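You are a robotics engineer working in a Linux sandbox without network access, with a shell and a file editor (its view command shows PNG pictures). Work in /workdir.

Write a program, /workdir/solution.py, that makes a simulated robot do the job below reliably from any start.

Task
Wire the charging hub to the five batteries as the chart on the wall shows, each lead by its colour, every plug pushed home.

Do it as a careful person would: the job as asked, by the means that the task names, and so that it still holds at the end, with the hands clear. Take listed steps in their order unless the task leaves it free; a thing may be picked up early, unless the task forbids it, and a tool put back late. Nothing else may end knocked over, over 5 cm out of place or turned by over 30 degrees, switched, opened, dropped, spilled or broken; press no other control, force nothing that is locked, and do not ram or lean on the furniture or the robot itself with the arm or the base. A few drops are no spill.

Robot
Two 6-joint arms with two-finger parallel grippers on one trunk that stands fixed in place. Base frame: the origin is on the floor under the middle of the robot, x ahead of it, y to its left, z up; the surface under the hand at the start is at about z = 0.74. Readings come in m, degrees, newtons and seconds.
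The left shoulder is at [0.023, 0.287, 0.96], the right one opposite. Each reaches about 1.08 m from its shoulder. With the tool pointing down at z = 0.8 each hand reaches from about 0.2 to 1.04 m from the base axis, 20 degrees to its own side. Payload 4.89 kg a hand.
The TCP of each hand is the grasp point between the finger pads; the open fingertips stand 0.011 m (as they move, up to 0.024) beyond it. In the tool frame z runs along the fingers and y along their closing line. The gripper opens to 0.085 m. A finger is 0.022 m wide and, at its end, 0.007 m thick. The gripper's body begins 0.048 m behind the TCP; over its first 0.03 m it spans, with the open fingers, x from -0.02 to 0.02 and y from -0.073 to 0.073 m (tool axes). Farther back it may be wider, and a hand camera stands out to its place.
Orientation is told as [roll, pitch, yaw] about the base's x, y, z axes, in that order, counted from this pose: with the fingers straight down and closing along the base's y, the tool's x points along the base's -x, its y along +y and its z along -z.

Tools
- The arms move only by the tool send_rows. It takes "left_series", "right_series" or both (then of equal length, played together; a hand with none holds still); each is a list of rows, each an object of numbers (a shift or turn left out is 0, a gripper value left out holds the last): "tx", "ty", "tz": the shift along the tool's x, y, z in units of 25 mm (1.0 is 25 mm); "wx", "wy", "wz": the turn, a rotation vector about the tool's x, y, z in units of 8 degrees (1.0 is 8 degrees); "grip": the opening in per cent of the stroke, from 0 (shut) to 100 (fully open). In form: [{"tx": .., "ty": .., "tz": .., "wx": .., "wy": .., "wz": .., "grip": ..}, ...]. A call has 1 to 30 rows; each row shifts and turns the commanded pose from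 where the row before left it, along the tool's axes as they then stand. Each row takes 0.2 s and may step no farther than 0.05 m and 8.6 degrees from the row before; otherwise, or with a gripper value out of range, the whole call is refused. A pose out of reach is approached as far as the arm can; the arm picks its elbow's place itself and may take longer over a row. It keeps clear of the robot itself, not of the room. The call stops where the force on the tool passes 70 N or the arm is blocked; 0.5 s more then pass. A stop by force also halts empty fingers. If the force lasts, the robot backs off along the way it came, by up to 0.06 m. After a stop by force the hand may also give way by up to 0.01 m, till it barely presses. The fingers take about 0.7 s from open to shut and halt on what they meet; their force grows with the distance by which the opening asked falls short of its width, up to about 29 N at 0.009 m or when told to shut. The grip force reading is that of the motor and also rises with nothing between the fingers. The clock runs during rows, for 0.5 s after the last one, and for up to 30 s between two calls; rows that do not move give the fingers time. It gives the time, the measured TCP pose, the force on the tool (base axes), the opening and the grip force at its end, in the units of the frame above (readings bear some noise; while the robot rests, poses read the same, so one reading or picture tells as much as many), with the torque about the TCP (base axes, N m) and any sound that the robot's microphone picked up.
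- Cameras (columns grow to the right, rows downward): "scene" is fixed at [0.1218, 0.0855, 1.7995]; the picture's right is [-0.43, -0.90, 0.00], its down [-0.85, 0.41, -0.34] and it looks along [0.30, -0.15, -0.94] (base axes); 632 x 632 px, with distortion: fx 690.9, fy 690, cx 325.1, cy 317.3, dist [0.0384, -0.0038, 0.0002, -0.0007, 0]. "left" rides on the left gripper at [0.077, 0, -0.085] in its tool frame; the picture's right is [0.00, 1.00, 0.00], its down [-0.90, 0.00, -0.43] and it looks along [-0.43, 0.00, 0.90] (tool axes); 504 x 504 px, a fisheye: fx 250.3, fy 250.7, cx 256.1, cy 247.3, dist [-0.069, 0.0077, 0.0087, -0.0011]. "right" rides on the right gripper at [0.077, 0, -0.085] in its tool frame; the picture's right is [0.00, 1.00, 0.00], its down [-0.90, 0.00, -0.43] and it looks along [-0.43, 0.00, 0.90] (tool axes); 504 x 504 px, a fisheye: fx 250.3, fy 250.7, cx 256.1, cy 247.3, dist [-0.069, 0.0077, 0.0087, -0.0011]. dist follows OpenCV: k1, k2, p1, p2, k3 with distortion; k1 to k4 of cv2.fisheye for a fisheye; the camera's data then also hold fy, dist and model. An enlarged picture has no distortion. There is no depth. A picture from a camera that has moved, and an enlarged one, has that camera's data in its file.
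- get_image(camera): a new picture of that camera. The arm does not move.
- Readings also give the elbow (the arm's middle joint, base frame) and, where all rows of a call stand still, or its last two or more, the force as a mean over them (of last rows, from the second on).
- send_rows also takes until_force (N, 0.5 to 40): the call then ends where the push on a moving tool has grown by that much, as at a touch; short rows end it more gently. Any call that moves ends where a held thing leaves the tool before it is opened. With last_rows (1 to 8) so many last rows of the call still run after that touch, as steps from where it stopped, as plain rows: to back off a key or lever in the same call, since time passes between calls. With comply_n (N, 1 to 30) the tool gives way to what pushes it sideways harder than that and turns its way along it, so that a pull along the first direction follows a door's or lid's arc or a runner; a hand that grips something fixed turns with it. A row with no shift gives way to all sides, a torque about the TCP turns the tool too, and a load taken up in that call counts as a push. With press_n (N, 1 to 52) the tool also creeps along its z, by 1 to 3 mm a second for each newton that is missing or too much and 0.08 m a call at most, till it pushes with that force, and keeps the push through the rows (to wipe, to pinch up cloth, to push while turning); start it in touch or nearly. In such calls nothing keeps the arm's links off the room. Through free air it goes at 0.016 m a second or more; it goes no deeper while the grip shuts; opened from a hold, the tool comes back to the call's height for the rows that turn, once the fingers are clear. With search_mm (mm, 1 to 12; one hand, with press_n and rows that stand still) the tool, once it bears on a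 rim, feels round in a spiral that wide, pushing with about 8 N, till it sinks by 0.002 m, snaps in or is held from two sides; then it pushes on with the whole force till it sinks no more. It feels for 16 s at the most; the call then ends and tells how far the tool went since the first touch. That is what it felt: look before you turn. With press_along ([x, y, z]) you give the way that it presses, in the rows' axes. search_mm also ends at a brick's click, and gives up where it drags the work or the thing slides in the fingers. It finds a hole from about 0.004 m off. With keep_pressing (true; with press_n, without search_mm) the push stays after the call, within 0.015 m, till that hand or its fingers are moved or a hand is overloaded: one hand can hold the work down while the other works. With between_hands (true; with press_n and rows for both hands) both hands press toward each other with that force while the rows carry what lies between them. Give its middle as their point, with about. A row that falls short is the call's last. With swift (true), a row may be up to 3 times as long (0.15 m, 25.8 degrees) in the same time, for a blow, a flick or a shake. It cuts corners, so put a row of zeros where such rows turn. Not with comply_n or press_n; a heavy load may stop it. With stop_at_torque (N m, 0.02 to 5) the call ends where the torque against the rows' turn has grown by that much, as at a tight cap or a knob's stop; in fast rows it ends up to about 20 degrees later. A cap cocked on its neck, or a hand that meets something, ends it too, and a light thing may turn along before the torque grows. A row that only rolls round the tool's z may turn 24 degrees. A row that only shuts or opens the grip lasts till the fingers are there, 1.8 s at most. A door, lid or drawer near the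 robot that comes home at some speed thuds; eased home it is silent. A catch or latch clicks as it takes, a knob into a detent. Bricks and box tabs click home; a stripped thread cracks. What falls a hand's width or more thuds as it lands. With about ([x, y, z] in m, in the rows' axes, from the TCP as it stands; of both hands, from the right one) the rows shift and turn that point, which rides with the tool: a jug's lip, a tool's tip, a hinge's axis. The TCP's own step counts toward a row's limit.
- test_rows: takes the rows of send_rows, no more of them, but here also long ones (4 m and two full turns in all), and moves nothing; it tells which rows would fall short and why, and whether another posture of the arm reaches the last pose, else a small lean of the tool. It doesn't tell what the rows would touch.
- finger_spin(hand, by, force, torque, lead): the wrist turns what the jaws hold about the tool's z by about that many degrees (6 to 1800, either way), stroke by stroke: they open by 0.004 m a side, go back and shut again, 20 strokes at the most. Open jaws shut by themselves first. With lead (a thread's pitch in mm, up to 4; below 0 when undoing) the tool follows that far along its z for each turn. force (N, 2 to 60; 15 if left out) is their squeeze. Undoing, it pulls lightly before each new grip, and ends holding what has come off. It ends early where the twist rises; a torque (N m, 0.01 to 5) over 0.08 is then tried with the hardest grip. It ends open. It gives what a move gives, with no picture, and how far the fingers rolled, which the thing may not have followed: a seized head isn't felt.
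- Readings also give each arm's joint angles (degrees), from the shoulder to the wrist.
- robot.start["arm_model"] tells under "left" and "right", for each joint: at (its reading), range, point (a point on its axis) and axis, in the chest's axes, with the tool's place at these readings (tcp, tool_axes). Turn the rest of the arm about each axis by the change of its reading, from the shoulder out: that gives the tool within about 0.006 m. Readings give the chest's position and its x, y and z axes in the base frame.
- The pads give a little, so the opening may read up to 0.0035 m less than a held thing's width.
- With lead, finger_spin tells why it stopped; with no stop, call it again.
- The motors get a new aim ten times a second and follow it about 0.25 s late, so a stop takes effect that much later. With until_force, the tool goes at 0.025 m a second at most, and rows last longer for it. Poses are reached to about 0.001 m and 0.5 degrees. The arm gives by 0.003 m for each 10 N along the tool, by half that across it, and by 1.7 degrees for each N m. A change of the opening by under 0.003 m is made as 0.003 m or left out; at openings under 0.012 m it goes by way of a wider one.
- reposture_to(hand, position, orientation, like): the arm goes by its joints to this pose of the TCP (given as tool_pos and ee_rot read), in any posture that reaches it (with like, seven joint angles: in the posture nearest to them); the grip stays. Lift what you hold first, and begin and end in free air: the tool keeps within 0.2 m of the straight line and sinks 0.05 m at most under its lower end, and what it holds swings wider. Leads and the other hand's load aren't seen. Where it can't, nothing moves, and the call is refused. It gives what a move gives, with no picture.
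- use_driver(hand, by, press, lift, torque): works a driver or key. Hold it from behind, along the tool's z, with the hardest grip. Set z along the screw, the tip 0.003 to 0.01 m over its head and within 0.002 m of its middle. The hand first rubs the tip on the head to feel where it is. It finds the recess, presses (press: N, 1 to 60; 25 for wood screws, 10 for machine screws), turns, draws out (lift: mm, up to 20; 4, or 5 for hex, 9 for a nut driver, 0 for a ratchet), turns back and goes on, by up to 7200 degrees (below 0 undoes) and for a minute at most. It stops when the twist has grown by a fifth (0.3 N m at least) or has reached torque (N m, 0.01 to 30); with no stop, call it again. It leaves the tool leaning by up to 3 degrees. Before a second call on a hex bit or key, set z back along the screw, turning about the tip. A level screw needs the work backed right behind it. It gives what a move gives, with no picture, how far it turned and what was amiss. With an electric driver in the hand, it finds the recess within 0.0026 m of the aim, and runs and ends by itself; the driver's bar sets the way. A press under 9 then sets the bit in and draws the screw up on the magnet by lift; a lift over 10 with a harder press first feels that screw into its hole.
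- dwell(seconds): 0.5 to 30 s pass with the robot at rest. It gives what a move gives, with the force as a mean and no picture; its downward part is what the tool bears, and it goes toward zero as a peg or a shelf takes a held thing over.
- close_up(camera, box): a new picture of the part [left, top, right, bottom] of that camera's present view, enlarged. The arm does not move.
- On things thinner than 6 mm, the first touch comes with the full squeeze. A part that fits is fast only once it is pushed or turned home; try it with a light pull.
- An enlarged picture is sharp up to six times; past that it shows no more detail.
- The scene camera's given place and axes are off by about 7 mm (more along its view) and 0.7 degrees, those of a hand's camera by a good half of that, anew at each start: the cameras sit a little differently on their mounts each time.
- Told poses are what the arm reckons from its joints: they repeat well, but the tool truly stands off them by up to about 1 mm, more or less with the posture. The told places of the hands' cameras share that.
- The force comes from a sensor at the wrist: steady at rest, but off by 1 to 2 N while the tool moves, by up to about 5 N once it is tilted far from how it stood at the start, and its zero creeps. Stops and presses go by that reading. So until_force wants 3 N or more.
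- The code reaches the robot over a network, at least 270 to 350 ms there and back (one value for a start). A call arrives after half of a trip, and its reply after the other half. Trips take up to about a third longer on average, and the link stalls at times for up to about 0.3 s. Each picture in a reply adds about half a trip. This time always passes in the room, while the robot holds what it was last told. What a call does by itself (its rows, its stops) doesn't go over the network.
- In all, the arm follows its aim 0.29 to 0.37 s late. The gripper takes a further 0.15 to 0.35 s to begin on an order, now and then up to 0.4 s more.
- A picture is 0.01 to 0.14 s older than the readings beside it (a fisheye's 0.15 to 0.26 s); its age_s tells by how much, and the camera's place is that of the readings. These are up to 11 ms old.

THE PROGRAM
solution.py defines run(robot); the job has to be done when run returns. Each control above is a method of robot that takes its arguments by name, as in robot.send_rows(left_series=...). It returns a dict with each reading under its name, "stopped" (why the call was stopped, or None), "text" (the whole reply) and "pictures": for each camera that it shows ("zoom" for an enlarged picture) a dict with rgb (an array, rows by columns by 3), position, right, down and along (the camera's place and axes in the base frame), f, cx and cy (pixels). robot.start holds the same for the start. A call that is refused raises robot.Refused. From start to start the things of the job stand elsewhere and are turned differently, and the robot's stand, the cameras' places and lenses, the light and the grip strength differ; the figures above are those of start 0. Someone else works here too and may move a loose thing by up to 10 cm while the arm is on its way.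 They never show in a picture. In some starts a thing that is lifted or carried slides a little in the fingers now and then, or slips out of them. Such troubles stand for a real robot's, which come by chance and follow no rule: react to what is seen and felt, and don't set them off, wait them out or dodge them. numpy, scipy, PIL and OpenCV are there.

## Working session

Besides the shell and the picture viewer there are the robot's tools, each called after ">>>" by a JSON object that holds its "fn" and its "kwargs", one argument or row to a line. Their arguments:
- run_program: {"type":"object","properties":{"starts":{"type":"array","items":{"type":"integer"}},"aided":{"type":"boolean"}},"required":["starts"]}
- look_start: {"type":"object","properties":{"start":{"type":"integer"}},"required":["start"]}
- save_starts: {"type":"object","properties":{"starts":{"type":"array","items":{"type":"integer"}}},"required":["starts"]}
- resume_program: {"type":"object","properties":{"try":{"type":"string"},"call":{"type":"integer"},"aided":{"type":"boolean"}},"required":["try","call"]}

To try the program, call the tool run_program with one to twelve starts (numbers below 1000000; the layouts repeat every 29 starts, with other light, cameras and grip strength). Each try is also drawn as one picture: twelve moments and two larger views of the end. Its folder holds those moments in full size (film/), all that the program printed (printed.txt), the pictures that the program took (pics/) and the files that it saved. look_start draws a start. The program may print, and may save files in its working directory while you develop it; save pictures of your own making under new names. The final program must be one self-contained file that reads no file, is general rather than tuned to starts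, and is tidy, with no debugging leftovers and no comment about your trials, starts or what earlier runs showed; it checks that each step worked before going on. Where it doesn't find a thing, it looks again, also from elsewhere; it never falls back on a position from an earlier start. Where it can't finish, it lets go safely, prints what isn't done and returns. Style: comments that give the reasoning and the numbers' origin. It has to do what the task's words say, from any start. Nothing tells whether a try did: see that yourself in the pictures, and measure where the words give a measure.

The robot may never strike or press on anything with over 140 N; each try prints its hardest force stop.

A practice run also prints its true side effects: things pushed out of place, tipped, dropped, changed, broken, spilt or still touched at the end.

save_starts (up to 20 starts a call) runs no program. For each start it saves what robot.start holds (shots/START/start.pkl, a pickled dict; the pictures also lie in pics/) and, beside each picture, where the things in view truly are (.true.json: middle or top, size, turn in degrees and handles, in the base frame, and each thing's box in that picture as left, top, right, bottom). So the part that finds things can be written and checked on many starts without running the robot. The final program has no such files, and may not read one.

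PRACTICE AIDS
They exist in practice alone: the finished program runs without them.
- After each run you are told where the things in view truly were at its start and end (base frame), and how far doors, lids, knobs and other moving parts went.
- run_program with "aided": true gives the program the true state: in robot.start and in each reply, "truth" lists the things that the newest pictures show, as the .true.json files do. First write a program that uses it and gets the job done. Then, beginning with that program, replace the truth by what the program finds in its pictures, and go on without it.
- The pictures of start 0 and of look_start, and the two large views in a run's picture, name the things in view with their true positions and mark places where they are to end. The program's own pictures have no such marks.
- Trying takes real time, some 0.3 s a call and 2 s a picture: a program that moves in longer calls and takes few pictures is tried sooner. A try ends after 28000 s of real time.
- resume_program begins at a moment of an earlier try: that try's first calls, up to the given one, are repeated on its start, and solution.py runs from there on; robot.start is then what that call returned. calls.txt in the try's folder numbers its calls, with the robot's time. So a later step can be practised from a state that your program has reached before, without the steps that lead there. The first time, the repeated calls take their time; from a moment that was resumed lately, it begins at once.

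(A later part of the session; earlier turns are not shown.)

>>> {"fn": "run_program", "kwargs": {
  "starts": [12,19,21,24,18,7],
  "aided": true
}}

```text
start 12: the program crashed; ended at 1 s after 2 calls; force stops 0; side effects: none; picture: runs/031_start12/film.png
truly, at the start (base frame, m): red lead middle [0.416, 0.162, 0.742]; red wide plug middle [0.404, 0.435, 0.744], turned 5.0 degrees; red small plug middle [0.44, -0.109, 0.744], turned -177.0 degrees; blue lead middle [0.391, -0.052, 0.743]; blue wide plug middle [0.406, 0.221, 0.747], turned 2.0 degrees; blue small plug middle [0.346, -0.32, 0.744], turned 171.0 degrees; yellow lead middle [0.456, 0.039, 0.742]; yellow wide plug middle [0.443, 0.313, 0.744], turned 3.0 degrees; yellow small plug middle [0.468, -0.234, 0.744], turned -177.0 degrees; green lead middle [0.379, -0.036, 0.742]; green wide plug middle [0.357, 0.237, 0.744], turned 5.0 degrees; green small plug middle [0.405, -0.305, 0.744], turned 176.0 degrees; orange lead middle [0.307, 0.057, 0.742]; orange wide plug middle [0.286, 0.331, 0.744], turned 4.0 degrees; orange small plug middle [0.327, -0.215, 0.744], turned -176.0 degrees
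truly, at the end (base frame, m): red lead middle [0.416, 0.162, 0.742]; red wide plug middle [0.404, 0.435, 0.744], turned 5.0 degrees; red small plug middle [0.44, -0.109, 0.744], turned -177.0 degrees; blue lead middle [0.391, -0.052, 0.743]; blue wide plug middle [0.406, 0.221, 0.747], turned 2.0 degrees; blue small plug middle [0.346, -0.32, 0.744], turned 171.0 degrees; yellow lead middle [0.456, 0.039, 0.742]; yellow wide plug middle [0.443, 0.313, 0.744], turned 3.0 degrees; yellow small plug middle [0.468, -0.234, 0.744], turned -177.0 degrees; green lead middle [0.379, -0.036, 0.742]; green wide plug middle [0.357, 0.237, 0.744], turned 5.0 degrees; green small plug middle [0.405, -0.305, 0.744], turned 176.0 degrees; orange lead middle [0.307, 0.057, 0.742]; orange wide plug middle [0.286, 0.331, 0.744], turned 4.0 degrees; orange small plug middle [0.327, -0.215, 0.744], turned -176.0 degrees
home 0 steps 0 drags 0 tows 0 putdowns 0 asides 0 snaps 0 pops 0 failedmoves 0 real 5
Traceback (most recent call last):
  File "solution.py", line 1811, in run
    with contextlib.redirect_stdout(log): _run(robot)
                                          ~~~~^^^^^^^
  File "solution.py", line 1680, in run
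    job.wire()
    ~~~~~~~~^^
  File "solution.py", line 1650, in wire
    self.find_ports()
    ~~~~~~~~~~~~~~~^^
  File "solution.py", line 1728, in g
    try: r=f(self,*a,**k)
           ~^^^^^^^^^^^^^
  File "solution.py", line 913, in find_ports
    for kind, views in self.view_rows(rough, first_sights, 1).items()}
                       ~~~~~~~~~~~~~~^^^^^^^^^^^^^^^^^^^^^^^^
  File "solution.py", line 935, in view_rows
    move_together({arm: [poses[kind][number]] for kind, arm in arms.items()}, STROKE)
    ~~~~~~~~~~~~~^^^^^^^^^^^^^^^^^^^^^^^^^^^^^^^^^^^^^^^^^^^^^^^^^^^^^^^^^^^^^^^^^^^^
TypeError: move_together() takes 1 positional argument but 2 were given

start 19: the program crashed; ended at 1 s after 2 calls; force stops 0; side effects: none; picture: runs/031_start19/film.png
truly, at the start (base frame, m): red lead middle [0.416, 0.022, 0.742]; red wide plug middle [0.421, 0.296, 0.744], turned -1.0 degrees; red small plug middle [0.411, -0.252, 0.744], turned 180.0 degrees; blue lead middle [0.325, -0.126, 0.742]; blue wide plug middle [0.318, 0.148, 0.744], turned 2.0 degrees; blue small plug middle [0.333, -0.399, 0.744], turned -178.0 degrees; yellow lead middle [0.472, -0.128, 0.742]; yellow wide plug middle [0.476, 0.147, 0.745], turned 6.0 degrees; yellow small plug middle [0.461, -0.401, 0.744], turned 178.0 degrees; green lead middle [0.51, 0.003, 0.743]; green wide plug middle [0.5, 0.278, 0.744], turned 2.0 degrees; green small plug middle [0.519, -0.27, 0.744], turned -178.0 degrees; orange lead middle [0.477, 0.084, 0.742]; orange wide plug middle [0.532, 0.351, 0.744], turned -11.0 degrees; orange small plug middle [0.437, -0.184, 0.744], turned -178.0 degrees
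truly, at the end (base frame, m): red lead middle [0.416, 0.022, 0.742]; red wide plug middle [0.421, 0.296, 0.744], turned -1.0 degrees; red small plug middle [0.411, -0.252, 0.744], turned 180.0 degrees; blue lead middle [0.325, -0.126, 0.742]; blue wide plug middle [0.318, 0.148, 0.744], turned 2.0 degrees; blue small plug middle [0.333, -0.399, 0.744], turned -178.0 degrees; yellow lead middle [0.472, -0.128, 0.742]; yellow wide plug middle [0.476, 0.147, 0.745], turned 6.0 degrees; yellow small plug middle [0.461, -0.401, 0.744], turned 178.0 degrees; green lead middle [0.51, 0.003, 0.743]; green wide plug middle [0.5, 0.278, 0.744], turned 2.0 degrees; green small plug middle [0.519, -0.27, 0.744], turned -178.0 degrees; orange lead middle [0.477, 0.084, 0.742]; orange wide plug middle [0.532, 0.351, 0.744], turned -11.0 degrees; orange small plug middle [0.437, -0.184, 0.744], turned -178.0 degrees
home 0 steps 0 drags 0 tows 0 putdowns 0 asides 0 snaps 0 pops 0 failedmoves 0 real 5
Traceback (most recent call last):
  File "solution.py", line 1811, in run
    with contextlib.redirect_stdout(log): _run(robot)
                                          ~~~~^^^^^^^
  File "solution.py", line 1680, in run
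    job.wire()
    ~~~~~~~~^^
  File "solution.py", line 1650, in wire
    self.find_ports()
    ~~~~~~~~~~~~~~~^^
  File "solution.py", line 1728, in g
    try: r=f(self,*a,**k)
           ~^^^^^^^^^^^^^
  File "solution.py", line 913, in find_ports
    for kind, views in self.view_rows(rough, first_sights, 1).items()}
                       ~~~~~~~~~~~~~~^^^^^^^^^^^^^^^^^^^^^^^^
  File "solution.py", line 935, in view_rows
    move_together({arm: [poses[kind][number]] for kind, arm in arms.items()}, STROKE)
    ~~~~~~~~~~~~~^^^^^^^^^^^^^^^^^^^^^^^^^^^^^^^^^^^^^^^^^^^^^^^^^^^^^^^^^^^^^^^^^^^^
TypeError: move_together() takes 1 positional argument but 2 were given

start 21: the program crashed; ended at 1 s after 2 calls; force stops 0; side effects: none; picture: runs/031_start21/film.png
truly, at the start (base frame, m): red lead middle [0.41, 0.008, 0.742]; red wide plug middle [0.398, 0.282, 0.744], turned 2.0 degrees; red small plug middle [0.422, -0.265, 0.744], turned -177.0 degrees; blue lead middle [0.247, -0.183, 0.742]; blue wide plug middle [0.207, 0.089, 0.744], turned 9.0 degrees; blue small plug middle [0.29, -0.453, 0.744], turned -171.0 degrees; yellow lead middle [0.378, -0.138, 0.742]; yellow wide plug middle [0.379, 0.136, 0.744], turned 4.0 degrees; yellow small plug middle [0.367, -0.411, 0.744], turned 177.0 degrees; green lead middle [0.313, -0.095, 0.742]; green wide plug middle [0.301, 0.18, 0.744], turned 3.0 degrees; green small plug middle [0.325, -0.368, 0.744], turned -178.0 degrees; orange lead middle [0.262, -0.083, 0.742]; orange wide plug middle [0.228, 0.188, 0.744], turned 5.0 degrees; orange small plug middle [0.34, -0.341, 0.745], turned -151.0 degrees
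truly, at the end (base frame, m): red lead middle [0.41, 0.008, 0.742]; red wide plug middle [0.398, 0.282, 0.744], turned 2.0 degrees; red small plug middle [0.422, -0.265, 0.744], turned -177.0 degrees; blue lead middle [0.247, -0.183, 0.742]; blue wide plug middle [0.207, 0.089, 0.744], turned 9.0 degrees; blue small plug middle [0.29, -0.453, 0.744], turned -171.0 degrees; yellow lead middle [0.378, -0.138, 0.742]; yellow wide plug middle [0.379, 0.136, 0.744], turned 4.0 degrees; yellow small plug middle [0.367, -0.411, 0.744], turned 177.0 degrees; green lead middle [0.313, -0.095, 0.742]; green wide plug middle [0.301, 0.18, 0.744], turned 3.0 degrees; green small plug middle [0.325, -0.368, 0.744], turned -178.0 degrees; orange lead middle [0.262, -0.083, 0.742]; orange wide plug middle [0.228, 0.188, 0.744], turned 5.0 degrees; orange small plug middle [0.34, -0.341, 0.745], turned -151.0 degrees
home 0 steps 0 drags 0 tows 0 putdowns 0 asides 0 snaps 0 pops 0 failedmoves 0 real 4
Traceback (most recent call last):
  File "solution.py", line 1811, in run
    with contextlib.redirect_stdout(log): _run(robot)
                                          ~~~~^^^^^^^
  File "solution.py", line 1680, in run
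    job.wire()
    ~~~~~~~~^^
  File "solution.py", line 1650, in wire
    self.find_ports()
    ~~~~~~~~~~~~~~~^^
  File "solution.py", line 1728, in g
    try: r=f(self,*a,**k)
           ~^^^^^^^^^^^^^
  File "solution.py", line 913, in find_ports
    for kind, views in self.view_rows(rough, first_sights, 1).items()}
                       ~~~~~~~~~~~~~~^^^^^^^^^^^^^^^^^^^^^^^^
  File "solution.py", line 935, in view_rows
    move_together({arm: [poses[kind][number]] for kind, arm in arms.items()}, STROKE)
    ~~~~~~~~~~~~~^^^^^^^^^^^^^^^^^^^^^^^^^^^^^^^^^^^^^^^^^^^^^^^^^^^^^^^^^^^^^^^^^^^^
TypeError: move_together() takes 1 positional argument but 2 were given

start 24: the program crashed; ended at 1 s after 2 calls; force stops 0; side effects: none; picture: runs/031_start24/film.png
truly, at the start (base frame, m): red lead middle [0.496, 0.036, 0.742]; red wide plug middle [0.496, 0.311, 0.744], turned -5.0 degrees; red small plug middle [0.501, -0.237, 0.744], turned -177.0 degrees; blue lead middle [0.338, -0.042, 0.742]; blue wide plug middle [0.316, 0.232, 0.744], turned 4.0 degrees; blue small plug middle [0.359, -0.314, 0.744], turned -176.0 degrees; yellow lead middle [0.459, -0.022, 0.743]; yellow wide plug middle [0.506, 0.247, 0.745], turned -16.0 degrees; yellow small plug middle [0.452, -0.29, 0.744], turned -166.0 degrees; green lead middle [0.449, -0.036, 0.742]; green wide plug middle [0.402, 0.234, 0.744], turned 10.0 degrees; green small plug middle [0.496, -0.305, 0.744], turned -170.0 degrees; orange lead middle [0.393, 0.142, 0.742]; orange wide plug middle [0.371, 0.415, 0.744], turned 5.0 degrees; orange small plug middle [0.416, -0.131, 0.744], turned -175.0 degrees
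truly, at the end (base frame, m): red lead middle [0.496, 0.036, 0.742]; red wide plug middle [0.496, 0.311, 0.744], turned -5.0 degrees; red small plug middle [0.501, -0.237, 0.744], turned -177.0 degrees; blue lead middle [0.338, -0.042, 0.742]; blue wide plug middle [0.316, 0.232, 0.744], turned 4.0 degrees; blue small plug middle [0.359, -0.314, 0.744], turned -176.0 degrees; yellow lead middle [0.459, -0.022, 0.743]; yellow wide plug middle [0.506, 0.247, 0.745], turned -16.0 degrees; yellow small plug middle [0.452, -0.29, 0.744], turned -166.0 degrees; green lead middle [0.449, -0.036, 0.742]; green wide plug middle [0.402, 0.234, 0.744], turned 10.0 degrees; green small plug middle [0.496, -0.305, 0.744], turned -170.0 degrees; orange lead middle [0.393, 0.142, 0.742]; orange wide plug middle [0.371, 0.415, 0.744], turned 5.0 degrees; orange small plug middle [0.416, -0.131, 0.744], turned -175.0 degrees
home 0 steps 0 drags 0 tows 0 putdowns 0 asides 0 snaps 0 pops 0 failedmoves 0 real 5
Traceback (most recent call last):
  File "solution.py", line 1811, in run
    with contextlib.redirect_stdout(log): _run(robot)
                                          ~~~~^^^^^^^
  File "solution.py", line 1680, in run
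    job.wire()
    ~~~~~~~~^^
  File "solution.py", line 1650, in wire
    self.find_ports()
    ~~~~~~~~~~~~~~~^^
  File "solution.py", line 1728, in g
    try: r=f(self,*a,**k)
           ~^^^^^^^^^^^^^
  File "solution.py", line 913, in find_ports
    for kind, views in self.view_rows(rough, first_sights, 1).items()}
                       ~~~~~~~~~~~~~~^^^^^^^^^^^^^^^^^^^^^^^^
  File "solution.py", line 935, in view_rows
    move_together({arm: [poses[kind][number]] for kind, arm in arms.items()}, STROKE)
    ~~~~~~~~~~~~~^^^^^^^^^^^^^^^^^^^^^^^^^^^^^^^^^^^^^^^^^^^^^^^^^^^^^^^^^^^^^^^^^^^^
TypeError: move_together() takes 1 positional argument but 2 were given

start 18: the program crashed; ended at 1 s after 2 calls; force stops 0; side effects: none; picture: runs/031_start18/film.png
truly, at the start (base frame, m): red lead middle [0.355, 0.118, 0.743]; red wide plug middle [0.305, 0.388, 0.744], turned 11.0 degrees; red small plug middle [0.407, -0.149, 0.744], turned -176.0 degrees; blue lead middle [0.331, -0.027, 0.744]; blue wide plug middle [0.374, 0.241, 0.744], turned 1.0 degrees; blue small plug middle [0.254, -0.287, 0.744], turned 170.0 degrees; yellow lead middle [0.38, 0.005, 0.742]; yellow wide plug middle [0.393, 0.278, 0.744], turned -4.0 degrees; yellow small plug middle [0.37, -0.265, 0.744], turned -180.0 degrees; green lead middle [0.273, 0.056, 0.742]; green wide plug middle [0.218, 0.322, 0.744], turned 1.0 degrees; green small plug middle [0.334, -0.207, 0.744], turned -179.0 degrees; orange lead middle [0.258, 0.044, 0.743]; orange wide plug middle [0.288, 0.315, 0.744], turned -4.0 degrees; orange small plug middle [0.245, -0.227, 0.744], turned 175.0 degrees
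truly, at the end (base frame, m): red lead middle [0.355, 0.118, 0.743]; red wide plug middle [0.305, 0.388, 0.744], turned 11.0 degrees; red small plug middle [0.407, -0.149, 0.744], turned -176.0 degrees; blue lead middle [0.331, -0.027, 0.744]; blue wide plug middle [0.374, 0.241, 0.744], turned 1.0 degrees; blue small plug middle [0.254, -0.287, 0.744], turned 170.0 degrees; yellow lead middle [0.38, 0.005, 0.742]; yellow wide plug middle [0.393, 0.278, 0.744], turned -4.0 degrees; yellow small plug middle [0.37, -0.265, 0.744], turned -180.0 degrees; green lead middle [0.273, 0.056, 0.742]; green wide plug middle [0.218, 0.322, 0.744], turned 1.0 degrees; green small plug middle [0.334, -0.207, 0.744], turned -179.0 degrees; orange lead middle [0.258, 0.044, 0.743]; orange wide plug middle [0.288, 0.315, 0.744], turned -4.0 degrees; orange small plug middle [0.245, -0.227, 0.744], turned 175.0 degrees
home 0 steps 0 drags 0 tows 0 putdowns 0 asides 0 snaps 0 pops 0 failedmoves 0 real 5
Traceback (most recent call last):
  File "solution.py", line 1811, in run
    with contextlib.redirect_stdout(log): _run(robot)
                                          ~~~~^^^^^^^
  File "solution.py", line 1680, in run
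    job.wire()
    ~~~~~~~~^^
  File "solution.py", line 1650, in wire
    self.find_ports()
    ~~~~~~~~~~~~~~~^^
  File "solution.py", line 1728, in g
    try: r=f(self,*a,**k)
           ~^^^^^^^^^^^^^
  File "solution.py", line 913, in find_ports
    for kind, views in self.view_rows(rough, first_sights, 1).items()}
                       ~~~~~~~~~~~~~~^^^^^^^^^^^^^^^^^^^^^^^^
  File "solution.py", line 935, in view_rows
    move_together({arm: [poses[kind][number]] for kind, arm in arms.items()}, STROKE)
    ~~~~~~~~~~~~~^^^^^^^^^^^^^^^^^^^^^^^^^^^^^^^^^^^^^^^^^^^^^^^^^^^^^^^^^^^^^^^^^^^^
TypeError: move_together() takes 1 positional argument but 2 were given

start 7: the program crashed; ended at 1 s after 2 calls; force stops 0; side effects: none; picture: runs/031_start7/film.png
truly, at the start (base frame, m): red lead middle [0.42, 0.002, 0.742]; red wide plug middle [0.424, 0.277, 0.744], turned -1.0 degrees; red small plug middle [0.409, -0.27, 0.744], turned 174.0 degrees; blue lead middle [0.21, 0.007, 0.742]; blue wide plug middle [0.21, 0.281, 0.744], turned 0.0 degrees; blue small plug middle [0.211, -0.267, 0.744], turned -180.0 degrees; yellow lead middle [0.408, 0.108, 0.742]; yellow wide plug middle [0.411, 0.382, 0.744], turned 0.0 degrees; yellow small plug middle [0.408, -0.166, 0.744], turned 180.0 degrees; green lead middle [0.377, -0.072, 0.742]; green wide plug middle [0.387, 0.202, 0.744], turned -2.0 degrees; green small plug middle [0.367, -0.345, 0.744], turned 178.0 degrees; orange lead middle [0.321, 0.163, 0.742]; orange wide plug middle [0.325, 0.437, 0.744], turned -1.0 degrees; orange small plug middle [0.317, -0.111, 0.744], turned 179.0 degrees
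truly, at the end (base frame, m): red lead middle [0.42, 0.002, 0.742]; red wide plug middle [0.424, 0.277, 0.744], turned -1.0 degrees; red small plug middle [0.409, -0.27, 0.744], turned 174.0 degrees; blue lead middle [0.21, 0.007, 0.742]; blue wide plug middle [0.21, 0.281, 0.744], turned 0.0 degrees; blue small plug middle [0.211, -0.267, 0.744], turned -180.0 degrees; yellow lead middle [0.408, 0.108, 0.742]; yellow wide plug middle [0.411, 0.382, 0.744], turned 0.0 degrees; yellow small plug middle [0.408, -0.166, 0.744], turned 180.0 degrees; green lead middle [0.377, -0.072, 0.742]; green wide plug middle [0.387, 0.202, 0.744], turned -2.0 degrees; green small plug middle [0.367, -0.345, 0.744], turned 178.0 degrees; orange lead middle [0.321, 0.163, 0.742]; orange wide plug middle [0.325, 0.437, 0.744], turned -1.0 degrees; orange small plug middle [0.317, -0.111, 0.744], turned 179.0 degrees
home 0 steps 0 drags 0 tows 0 putdowns 0 asides 0 snaps 0 pops 0 failedmoves 0 real 4
Traceback (most recent call last):
  File "solution.py", line 1811, in run
    with contextlib.redirect_stdout(log): _run(robot)
                                          ~~~~^^^^^^^
  File "solution.py", line 1680, in run
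    job.wire()
    ~~~~~~~~^^
  File "solution.py", line 1650, in wire
    self.find_ports()
    ~~~~~~~~~~~~~~~^^
  File "solution.py", line 1728, in g
    try: r=f(self,*a,**k)
           ~^^^^^^^^^^^^^
  File "solution.py", line 913, in find_ports
    for kind, views in self.view_rows(rough, first_sights, 1).items()}
                       ~~~~~~~~~~~~~~^^^^^^^^^^^^^^^^^^^^^^^^
  File "solution.py", line 935, in view_rows
    move_together({arm: [poses[kind][number]] for kind, arm in arms.items()}, STROKE)
    ~~~~~~~~~~~~~^^^^^^^^^^^^^^^^^^^^^^^^^^^^^^^^^^^^^^^^^^^^^^^^^^^^^^^^^^^^^^^^^^^^
TypeError: move_together() takes 1 positional argument but 2 were given
```

```bash
cd /workdir; cat dev/dbg.py; cat dev/dbg0.py; cat dev/build.sh; wc -l dev/src/*
```

```text
import sys as _sys
def _fmt(v):
    if isinstance(v,Plug): return f'<{v.colour} {v.kind.name} {np.round(v.middle*1000,1)} a{np.round([v.heading,v.roll,v.pitch],1)}>'
    if isinstance(v,Pose): return f'<{np.round(v.position*1000,1)} {np.round(v.angles,1)}>'
    if isinstance(v,Arm): return v.name
    if isinstance(v,Kind): return v.name
    if isinstance(v,(View,TopView)): return '_'
    if isinstance(v,(tuple,list)): return '('+', '.join(map(_fmt,v))+')'
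    if isinstance(v,(float,np.floating)): return f'{v:.4f}'
    return str(v)
_D=[0]; _J=[None]
def _say(*a): print(f'{_J[0].robot.n:4d} {_J[0].robot.t:6.1f} '+'  '*_D[0]+' '.join(map(_fmt,a)),flush=True)
def _trace(cls,name,before=True,extra=None):
    f=getattr(cls,name)
    def g(self,*a,**k):
        if before: _say(name,*a)
        _D[0]+=1
        try: r=f(self,*a,**k)
        finally: _D[0]-=1
        _say(name,'->',r,*(extra(self,a,r) if extra else ())); return r
    setattr(cls,name,g)
def _true(p):
    t=_TRUTH.get(f'{p.colour} {p.kind.name} plug')
    if not t: return ()
    return ('err',np.round(((p.tip+p.tail)/2-t['centre'])*1000,1),'true yaw',(t['yaw']+270)%360-180,'tilt',t['tilt'],t['foot_top_z'])
_zoom,_look=Arm.zoom,Arm.look
def _z(self,p,r):
    v=_zoom(self,p,r); v.name=keep(_sys._getframe(1).f_code.co_name.strip('<>'),v,err=self.mount_error,chroma=self.bench_chroma,pose=(self.pose.position,self.pose.angles),point=p,bench=_J[0].bench); return v
def _l(self):
    v=_look(self); j=_J[0]; v.name=keep('look_'+self.name,v,err=self.mount_error,chroma=self.bench_chroma,ports={k.name:p for k,p in j.ports.items()},home=[(c,k.name) for c,k in j.plugged],chart={(c,k.name):n for (c,k),n in j.chart.items()}); return v
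Arm.zoom,Arm.look=_z,_l
def _draw(view,p,guess,**kw):
    im=view.rgb.copy()
    for q in p.solids()[:2]: cv2.polylines(im,[cv2.convexHull((view.project(q)*16).astype(np.int32))],True,(255,255,255),1,cv2.LINE_AA,4)
    cv2.imwrite(view.name+'.jpg',im[...,::-1])
    d=_pk.load(open(view.name+'.pkl','rb')); d['guess']=(guess.colour,guess.kind.name,guess.front,guess.axes); d.update(kw); _pk.dump(d,open(view.name+'.pkl','wb'))
_fit=Outline.fit; _best=[0]
def _f(self,guess,spread,contact=None):
    p,s=_fit(self,guess,spread,contact)
    if spread is LYING or spread is TUMBLED: p.__dict__['share']=s
    else:
        _say('fit',self.view.name,p,round(s,2),'moved',np.round((p.front-guess.front)@guess.axes*1000,1),*_true(p)); _draw(self.view,p,guess)
    return p,s
Outline.fit=_f
_fl=fit_loose_plug
def fit_loose_plug(view,rough,kinds,bench):
    p=_fl(view,rough,kinds,bench)
    if p: _say('loose',view.name,p,round(p.__dict__.get('share',0),2),*_true(p))
    else: _say('loose NONE',view.name,rough)
    _draw(view,p or rough,rough,kinds=[k.name for k in kinds]); return p
_fp=find_port
def find_port(view,kind,guess,reach,margin=0.003):
    r=_fp(view,kind,guess,reach,margin)
    if margin<0.003: _say('port',None if r is None else np.round((r-guess)*1000,2))
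    return r
_mv=Arm.move
def _m(self,*path,**k):
    r=_mv(self,*path,**k); fr=_sys._getframe(1)
    if fr.f_code.co_name in('shift','relax'): fr=fr.f_back
    who=fr.f_code.co_name
    if who=='open' and fr.f_back.f_code.co_name=='seize': _say('light ->',self.opening,'asked',k['opening'],'force',_J[0].robot.last.get(self.name+'_grip_force'))
    elif who=='close': _say('close ->',self.opening,_J[0].robot.last.get(self.name+'_grip_force'),'z',round((self.pose.position[2]-FINGERTIP-_J[0].bench)*1000,1))
    elif who in('push_home','plug_in'):
        L=(fr if who=='plug_in' else fr.f_back).f_locals
        if L['held']: _say(' ',k.get('until_force',''),r,'tip',np.round((L['held'].carried(ORIGIN,self.pose).tip-L['port'])*1000,1),np.round(self.pose.angles,1),'F',self.force,self.opening)
    elif not r and 'until_force' not in k: _say('MOVE FAILED',who,self,self.pose,path[-1],self.force)
    elif not r and who in('carry','tow'): _say('FORCE STOP',who,self,self.pose,path[-1],self.force)
    return r
Arm.move=_m
_mt=move_together
def move_together(paths,**k):
    r=_mt(paths,**k)
    if len(paths)==2 and all(a.shut for a in paths): _say('joint',r,*[x for a in paths for x in (a.pose,a.force,a.opening)])
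    return r
_cr=Arm.can_reach
def _c(self,*p):
    r=_cr(self,*p)
    if not r: _say('NO REACH',self,p[-1],[v[:150] for k,v in _J[0].robot.last.items() if 'fall short' in k])
    return r
Arm.can_reach=_c
_trace(Job,'next_lead',False)
for _n in('pick_up','put_down','drag_out','tow','plug_in','inspect','move_aside','plug_in_again','hidden_plugs','tip_over'): _trace(Job,_n)
_trace(Job,'touch_down',False,lambda s,a,r:(a[0],a[1]))
_trace(Job,'carry',False,lambda s,a,r:(a[2],))
_trace(Job,'find_ports',False,lambda s,a,r:([p[[0,4]].ravel() for p in s.ports.values()],[x.mount_error for x in s.arms.values()]))
_trace(Job,'find_chart',False,lambda s,a,r:(''.join(f'{c[0]}{k.labels[n]} ' for (c,k),n in sorted(s.chart.items())),))
_sv=Job.survey
def _s(self,**k):
    r=_sv(self,**k)
    _say('survey',f'v{_N[0]:03d} real {_time.time()-_T0:.0f}',' '.join(f'{p.colour[0]}{p.kind.name[0].upper()}({(p.middle[0]-self.middle[0])*1000:.0f},{p.middle[1]*1000:.0f},{p.heading:.0f})' for p in r),'' if len(r)+len(self.plugged)==10 else 'MISSING')
    return r
Job.survey=_s
_run=run
def run(robot):
    robot=Spy(robot); init=Job.__init__
    def i(self,r): init(self,r); _J[0]=self
    Job.__init__=i
    import io,contextlib
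    log=open('log.txt','w'); real=_sys.stdout
    try:
        with contextlib.redirect_stdout(log): _run(robot)
    finally:
        log.close(); T=open('log.txt').read(); j=_J[0]
        print('home',len(j.plugged-j.short.keys()),'steps',sum(j.tries.values()),'drags',T.count('drag_out -> True'),'tows',T.count('tow -> True'),'putdowns',T.count('put_down ->'),'asides',T.count('move_aside -> True'),'snaps',T.count('heard: snap'),'pops',T.count('heard: pop'),'failedmoves',T.count('MOVE FAILED'),'real',round(_time.time()-_T0))
        for l in T.split('\n'):
            if l.startswith('Not done') or l.startswith('Stopped') or 'STOPPED' in l: print(l[:170])


# ======================= DEBUG (development only) =======================
import pickle as _pk, time as _time
np.set_printoptions(precision=4,suppress=True,linewidth=220)
_N=[0]; _T0=_time.time(); _TRUTH={}
def keep(tag,view,**kw):
    _N[0]+=1; name=f'v{_N[0]:03d}_{tag}'
    _pk.dump(dict(picture=view.picture,truth=dict(_TRUTH),**kw),open(name+'.pkl','wb'))
    cv2.imwrite(name+'.jpg',view.rgb[...,::-1]); return name
class Spy:
    def __init__(s,robot): s.r=robot; s.start=robot.start; s.Refused=robot.Refused; s.n=0; s.t=0; s.last=None
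    def __getattr__(s,name):
        f=getattr(s.r,name)
        def g(**kw):
            r=f(**kw); s.n+=1; s.t=r.get('t',s.t); s.last=r
            if r.get('truth') is not None and name in('get_image','close_up'):
                _TRUTH.clear(); _TRUTH.update({t['name']:t for t in r['truth']})
            if r.get('stopped') and 'changed by as much' not in r['stopped']: print(f'   [call {s.n} t {s.t}] STOPPED',r['stopped'])
            h=[l for l in r.get('text','').split('\n') if l.startswith('heard')]
            if h: print(f'   [call {s.n} t {s.t}]',h)
            return r
        return g
#!/bin/bash
# build.sh [extra files]: solution.py = the parts (+ debugging or experiment files)
cd /workdir; cat dev/src/p*.py "$@" > solution.py; python -m py_compile solution.py
  364 dev/src/p1_base.py
  136 dev/src/p2_station.py
  333 dev/src/p3_plugs.py
  853 dev/src/p4_job.py
 1686 total
```

```bash
cd /workdir; cat dev/src/p1_base.py
```

```text
"""Wire the charging hub to the five batteries as the chart on the wall shows.

The hands first find both rows of ports, which also calibrates their cameras,
and read the chart.  Then the program loops: it looks over the bench, picks the
plug that is best done next, frees it if need be, grips it, measures how it
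sits in the fingers, pushes it home and checks that it is home.

Lengths are in metres, angles in degrees, forces in newtons.  Sizes of hub,
batteries and plugs are measured from enlarged pictures; sizes of the gripper
come from the robot's description.
"""
from collections import Counter, namedtuple
from dataclasses import dataclass, replace
from functools import lru_cache
from itertools import combinations, islice, permutations, product

import cv2
import numpy as np
from scipy.optimize import least_squares
from scipy.spatial.transform import Rotation

X, Y, Z = np.eye(3)

# --- The robot ---------------------------------------------------------------
ROW_SHIFT, ROW_TURN = 0.025, 8.0    # units of a row
MAX_ROWS = 30
STROKE = 0.0853                     # opening at grip 100
FINGERTIP = 0.024                   # nearly shut fingers end this far beyond the TCP
PAD_HALF_WIDTH, PAD_THICKNESS = 0.011, 0.007
CAMERA_PLACE = np.array([0.077, 0.0, -0.085])
WRIST_DISTANCE = 0.24               # from the TCP back to the wrist's joints
# The nearly shut gripper, as felt by touch: height above the fingertips, how far
# it stands out there beyond a pad's face, and its half width along the tool's x.
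GRIPPER_OUTLINE = ((0.0, 0.020, 0.039, 0.051, 0.072, 0.090),
                   (0.007, 0.015, 0.020, 0.032, 0.046, 0.055),
                   (0.011, 0.0145, 0.0145, 0.0145, 0.0175, 0.020))
FINGERS_DOWN = np.diag([-1.0, 1.0, -1.0])

# --- The things --------------------------------------------------------------
BENCH_GUESS = 0.74                  # as told; corrected once the ports are found
PORT_HEIGHT = 0.036                 # of every port's middle above the bench
WALL_DISTANCE = 0.16                # behind the ports
BENCH_DEPTH = 0.26                  # before them
BODY_LENGTH, BODY_THICKNESS, BODY_ROUNDING = 0.030, 0.009, 0.002    # of both kinds of plug
SLEEVE_LENGTH, SLEEVE_RADII = 0.010, (0.0037, 0.0025)
BLADE_THICKNESS = 0.004
CORD_LENGTH, CORD_RADIUS = 0.5, 0.00175

# A kind of plug, with the station that takes it.  The station is a box (length
# along the row, depth, height); a port is a frame round a hole, each given as
# (width, height), and shades are the grey levels of face, frame and hole.
Kind = namedtuple("Kind", "name hand width blade max_tilt labels pitch box frame hole shades")
WIDE = Kind("wide", "left", 0.017, 0.009, 10.0, "12345", 0.038, (0.220, 0.050, 0.062),
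            (0.0143, 0.0070), (0.0130, 0.0057), (45, 100, 25))
SMALL = Kind("small", "right", 0.013, 0.006, 13.0, "ABCDE", 0.056, (0.266, 0.042, 0.084),
             (0.0110, 0.0055), (0.0097, 0.0042), (110, 75, 15))
KINDS = (WIDE, SMALL)

# Colours as log(R/G) + i log(B/G), counted from the bench's own colour, so that
# a camera's exposure and colour cast drop out.  GREY is anything colourless.
COLOURS = {"red": 0.74 + 0.08j, "orange": 0.49 - 0.42j, "yellow": 0.09 - 0.88j,
           "green": -0.55 - 0.28j, "blue": -0.44 + 0.61j}
GREY = -0.10 + 0.13j

# --- The way of working ------------------------------------------------------
GRIP_PLACE = 0.021      # pads' middle behind the body's front: 6 mm of room at the port
GRIP_PLAY = 0.003       # on either side of a plug before the fingers shut
TRAVEL_HEIGHT = 0.125   # TCP above the bench: fingertips 17 mm above the batteries
NEAR_FACE = 0.065       # an upright hand can't grip a plug that lies nearer to the ports
HANDS_APART = 0.34      # along y, so that wrists and cameras can't meet at any yaw
TOUCH = 4.0             # the least force that the wrist tells from its noise, and a bit
MAX_TRIES = 16          # steps for one plug: a few ways of freeing it, and second tries


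class GiveUp(Exception):
    """Something that the whole job needs could not be found."""


# --- Geometry ----------------------------------------------------------------
def unit(vector):
    return vector / max(np.linalg.norm(vector), 1e-9)


def turned(yaw, tilt=0.0, lean=0.0):
    """Axes (as columns) that head along yaw, rolled by tilt, nose up by lean."""
    return Rotation.from_euler("ZXY", [yaw, tilt, -lean], degrees=True).as_matrix()


def angles_of(axes, near_yaw=0.0):
    """The inverse of turned(), with the yaw taken within 180 of near_yaw."""
    yaw, tilt, pitch = Rotation.from_matrix(axes).as_euler("ZXY", degrees=True)
    return np.array([near_yaw + (yaw - near_yaw + 180) % 360 - 180, tilt, -pitch])


def heading_of(way):
    return np.degrees(np.arctan2(way[1], way[0]))


def plane_grid(size, resolution):
    """Coordinates of the pixels of a centred picture: to the right, downward."""
    counts = np.round(np.array(size) / resolution / 2).astype(int)
    return np.meshgrid(*(np.arange(-n, n + 1) * resolution for n in counts))


class Pose:
    """A place of the TCP with the tool's yaw, tilt and lean.

    Yaw is where a held plug points, with the camera behind it.  Lean tips the
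    top of the tool back toward the camera, tilt tips it to the right.
    """

    def __init__(self, position, angles=(0.0, 0.0, 0.0)):
        self.position = np.array(position, float)
        self.angles = np.array(angles, float)
        self.axes = turned(*self.angles) @ FINGERS_DOWN

    def shifted(self, shift):
        return Pose(self.position + shift, self.angles)

    def at_height(self, z):
        return self.shifted((z - self.position[2]) * Z)

    def toward(self, other, share):
        return Pose(self.position + share * (other.position - self.position),
                    self.angles + share * (other.angles - self.angles))

    def point(self, local):
        return self.position + np.asarray(local) @ self.axes.T

    def gap(self, other):
        """A distance between poses, with a degree counted as a millimetre."""
        return (np.linalg.norm(self.position - other.position)
                + 0.001 * np.linalg.norm(self.angles - other.angles))


ORIGIN = Pose((0.0, 0.0, 0.0))


def looking_at(target, distance, yaw, slant, tilt=0.0):
    """The pose whose camera sees the target at this slant from straight down.

    The target comes to lie 21 degrees off the tool's z: near the middle of the
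    picture, and clear of the fingertips, which begin at 31.
    """
    pose = Pose(target, (yaw, tilt, slant - 21.0))
    sight = np.array([-np.sin(np.radians(21.0)), 0.0, np.cos(np.radians(21.0))])
    return pose.shifted(-pose.axes @ (CAMERA_PLACE + distance * sight))


# --- Pictures ----------------------------------------------------------------
class View:
    """A picture with its camera, put right by the error of the camera's mount."""

    def __init__(self, picture, mount_error, bench_chroma=0j):
        self.picture, self.rgb, self.bench_chroma = picture, picture["rgb"], bench_chroma
        told = np.array([picture["right"], picture["down"], picture["along"]])
        self.origin = picture["position"] + mount_error[:3] @ told
        self.axes = Rotation.from_rotvec(mount_error[3:]).as_matrix().T @ told
        self.focal = np.array([picture["f"], picture.get("fy", picture["f"])])
        self.centre = np.array([picture["cx"], picture["cy"]])

    def project(self, points):
        local = (np.asarray(points) - self.origin) @ self.axes.T
        across, along = local[..., :2], local[..., 2:]
        if self.picture.get("model") == "fisheye":
            radius = np.maximum(np.linalg.norm(across, axis=-1, keepdims=True), 1e-9)
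            angle = np.arctan2(radius, along)
            bent = angle * np.polyval([*self.picture["dist"][::-1], 1.0], angle ** 2)
            return across * bent / radius * self.focal + self.centre
        return across / np.maximum(along, 1e-6) * self.focal + self.centre

    def pixel_size(self, point):
        return np.linalg.norm(point - self.origin) / self.focal[0]

    def onto_plane(self, point, axis, level):
        """Where the line of sight through a point meets the plane axis . p = level."""
        sight = point - self.origin
        return self.origin + sight * (level - self.origin @ axis) / (sight @ axis)

    def rectify(self, centre, right, down, size, resolution):
        """The picture as if it were painted on a plane and seen square on."""
        a, b = plane_grid(size, resolution)
        pixels = self.project(centre + a[..., None] * right + b[..., None] * down)
        return cv2.remap(self.rgb, pixels.astype(np.float32), None, cv2.INTER_LINEAR)


def chroma(rgb):
    log = np.log(rgb.astype(np.float32) + 8)    # the 8 tames the noise of dark parts
    return log[..., 0] - log[..., 1] + 1j * (log[..., 2] - log[..., 1])


def colour_strengths(rgb, bench_chroma):
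    """For each lead colour a picture that is about 1 on it and 0 elsewhere."""
    tint = chroma(rgb) - bench_chroma
    references = np.array(list(COLOURS.values()), np.complex64)[:, None, None]
    nearest = (tint * np.conj(references / abs(references))).real.argmax(0)
    strength = np.minimum((tint / references).real, ((tint - GREY) / (references - GREY)).real)
    return {colour: np.where(nearest == i, strength[i].clip(0), 0).astype(np.float32)
            for i, colour in enumerate(COLOURS)}


def best_match(scores):
    """The highest score and its place (right, down) from the middle, in pixels."""
    row, column = np.unravel_index(scores.argmax(), scores.shape)
    place = np.array([column, row], float)
    for axis, line, index in ((0, scores[row], column), (1, scores[:, column], row)):
        if 0 < index < len(line) - 1:
            before, peak, after = line[index - 1:index + 2]
            place[axis] += 0.5 * (before - after) / min(before - 2 * peak + after, -1e-9)
    return float(scores[row, column]), place - (np.array(scores.shape[::-1]) - 1) / 2


# --- Arms --------------------------------------------------------------------
class Arm:
    """One arm with its gripper and camera.

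    pose is what the arm last reported.  command is where it has been sent,
    which is what rows count from; the two differ while the tool presses.
    """

    def __init__(self, robot, name):
        self.robot, self.name = robot, name
        self.side = 1 if name == "left" else -1
        self.shoulder = np.add(robot.start["chest position"],
                               robot.start["arm_model"][name]["point"][0])
        self.mount_error = np.zeros(6)
        self.bench_chroma = 0j
        self.shut = False
        self.read(robot.start, 0.0)
        self.command = self.pose
        lens = robot.start["pictures"][name]
        self.lens_axes = np.array([lens["right"], lens["down"], lens["along"]]) @ self.pose.axes

    def read(self, reply, near_yaw):
        turn = Rotation.from_euler("xyz", reply[self.name + "_ee_rot"], degrees=True)
        self.pose = Pose(reply[self.name + "_tool_pos"], angles_of(turn.as_matrix(), near_yaw))
        self.force = np.array(reply[self.name + "_contact_force"])
        self.opening = reply[self.name + "_gripper_width"]
        self.heard_snap = "snap" in reply.get("text", "")

    def follow(self, reply, poses):
        """Take in the reply to rows that led through the poses; true if it got there."""
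        start, goal = self.command, poses[-1]
        self.read(reply, poses[len(poses) // 2].angles[0])
        miss = self.pose.position - goal.position
        arrived = (np.linalg.norm(miss) < 0.008
                   and max(abs(self.pose.angles - goal.angles)) < 3 and not reply["stopped"])
        if reply["stopped"] and "lies on the row's line" in reply["stopped"]:
            nearest = min([start, *poses], key=lambda pose: pose.gap(self.pose))
            line = unit(goal.position - start.position)
            self.command = nearest.shifted(line * (line @ (self.pose.position - nearest.position)))
        elif not reply["stopped"] and np.linalg.norm(self.force) > max(3, 1000 * np.linalg.norm(miss)):
            self.command = goal     # it presses on something; the arm gives by 0.3 mm a newton
        elif arrived and goal.gap(self.pose) < 0.003:
            # Half of a small miss is the arm's scatter, half an error of this bookkeeping.
            self.command = Pose(goal.position + miss / 2, (goal.angles + self.pose.angles) / 2)
        else:       # stopped, or out of reach: the robot counts on from where the tool is
            self.command = self.pose
        return arrived

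    def rows(self, poses):
        rows = []
        for last, pose in zip([self.command, *poses], poses):
            shift = (pose.position - last.position) @ last.axes / ROW_SHIFT
            turn = Rotation.from_matrix(last.axes.T @ pose.axes).as_rotvec(degrees=True) / ROW_TURN
            rows.append(dict(zip(("tx", "ty", "tz", "wx", "wy", "wz"), map(float, (*shift, *turn)))))
        return rows

    def move(self, *path, **options):
        """Go through the poses; true if the arm got to the last one."""
        return move_together({self: path}, **options)

    def shift(self, way, **options):
        return self.move(self.command.shifted(way), **options)

    def relax(self):
        """Stop pressing on whatever the tool touches."""
        if np.linalg.norm(self.force) > TOUCH:
            self.move(self.pose)

    def open(self, opening):
        self.shut = False
        self.move(self.command, opening=opening)

    def close(self):
        self.shut = True
        self.move(self.command, opening=0.0)

    def holds(self, width):
        """Whether something at least about that wide keeps the shut fingers apart."""
        return self.shut and self.opening > width - 0.0015

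    def has_room(self, pose):
        """Whether the wrist stays clear of the robot's shoulder and trunk.

        The limits are those at which test_rows begins to refuse; this is only
        a quick filter, and can_reach has the last word.
        """
        wrist = pose.point([0.0, 0.0, -WRIST_DISTANCE])
        return 0.278 < np.hypot(*(wrist - self.shoulder)[:2]) < 0.74 and wrist[0] > 0.225

    def can_reach(self, *path):
        rows = self.rows(in_steps({self: path}, 0.15, 30.0)[self])
        reply = self.robot.test_rows(**{self.name + "_series": rows})
        return not any("fall short" in key for key in reply)

    def look(self):
        picture = self.robot.get_image(camera=self.name)["pictures"][self.name]
        return View(picture, self.mount_error, self.bench_chroma)

    def zoom(self, point, radius):
        """An enlarged picture of all that lies within the radius of a point."""
        right, down, along = self.lens_axes @ self.pose.axes.T
        lens = dict(self.robot.start["pictures"][self.name], right=right, down=down,
                    along=along, position=self.pose.point(CAMERA_PLACE))
        view = View(lens, self.mount_error)
        half = np.clip(radius / view.pixel_size(point), 42, 200)    # 42 px: six times
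        middle = np.clip(view.project(point), half, view.rgb.shape[0] - half)
        box = [int(v) for v in (*(middle - half), *(middle + half))]
        picture = self.robot.close_up(camera=self.name, box=box)["pictures"]["zoom"]
        return View(picture, self.mount_error, self.bench_chroma)


def in_steps(paths, step, swing):
    """Each arm's path cut into poses that are a row apart, leg by leg in the same time."""
    steps = {arm: [] for arm in paths}
    for legs in zip(*(zip([arm.command, *path], path) for arm, path in paths.items())):
        count = 1 + int(max(max(np.linalg.norm(goal.position - start.position) / step,
                                np.linalg.norm(goal.angles - start.angles) / swing)
                            for start, goal in legs))
        for arm, (start, goal) in zip(paths, legs):
            steps[arm] += [start.toward(goal, (n + 1) / count) for n in range(count)]
    return steps


def move_together(paths, opening=None, step=0.045, **options):
    """Lead one or both arms through their poses; true if they all got there."""
    steps = in_steps(paths, step, 7.0)
    for first in range(0, max(map(len, steps.values())), MAX_ROWS):
        part = {arm: poses[first:first + MAX_ROWS] for arm, poses in steps.items()}
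        series = {arm.name + "_series": arm.rows(poses) for arm, poses in part.items()}
        if opening is not None:
            for rows in series.values():
                rows[0]["grip"] = float(np.clip(100 * opening / STROKE, 0, 100))
        reply = next(iter(steps)).robot.send_rows(**series, **options)
        if not all([arm.follow(reply, poses) for arm, poses in part.items()]):
            return False
    return True


def gripper_points(opening):
    """Points on the fingers, their links, the camera and the wrist, in the tool's axes."""
    heights = np.linspace(0, GRIPPER_OUTLINE[0][-1], 13)
    across = np.interp(heights, GRIPPER_OUTLINE[0], GRIPPER_OUTLINE[1]) + opening / 2
    along = np.interp(heights, GRIPPER_OUTLINE[0], GRIPPER_OUTLINE[2])
    fingers = [(i * x, j * y, FINGERTIP - h) for h, x, y in zip(heights, along, across)
               for i in (-1, 0, 1) for j in np.linspace(-1, 1, 9)]
    camera = [(x, y, -0.072) for x in (0.055, 0.085, 0.115) for y in (-0.022, 0.0, 0.022)]
    wrist = [(radius * np.cos(phase), radius * np.sin(phase), -back)
             for back, radius in ((0.09, 0.045), (0.12, 0.045), (0.15, 0.05), (WRIST_DISTANCE, 0.09))
             for phase in np.radians(range(0, 360, 30))]
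    return np.array(fingers + camera + wrist)
```

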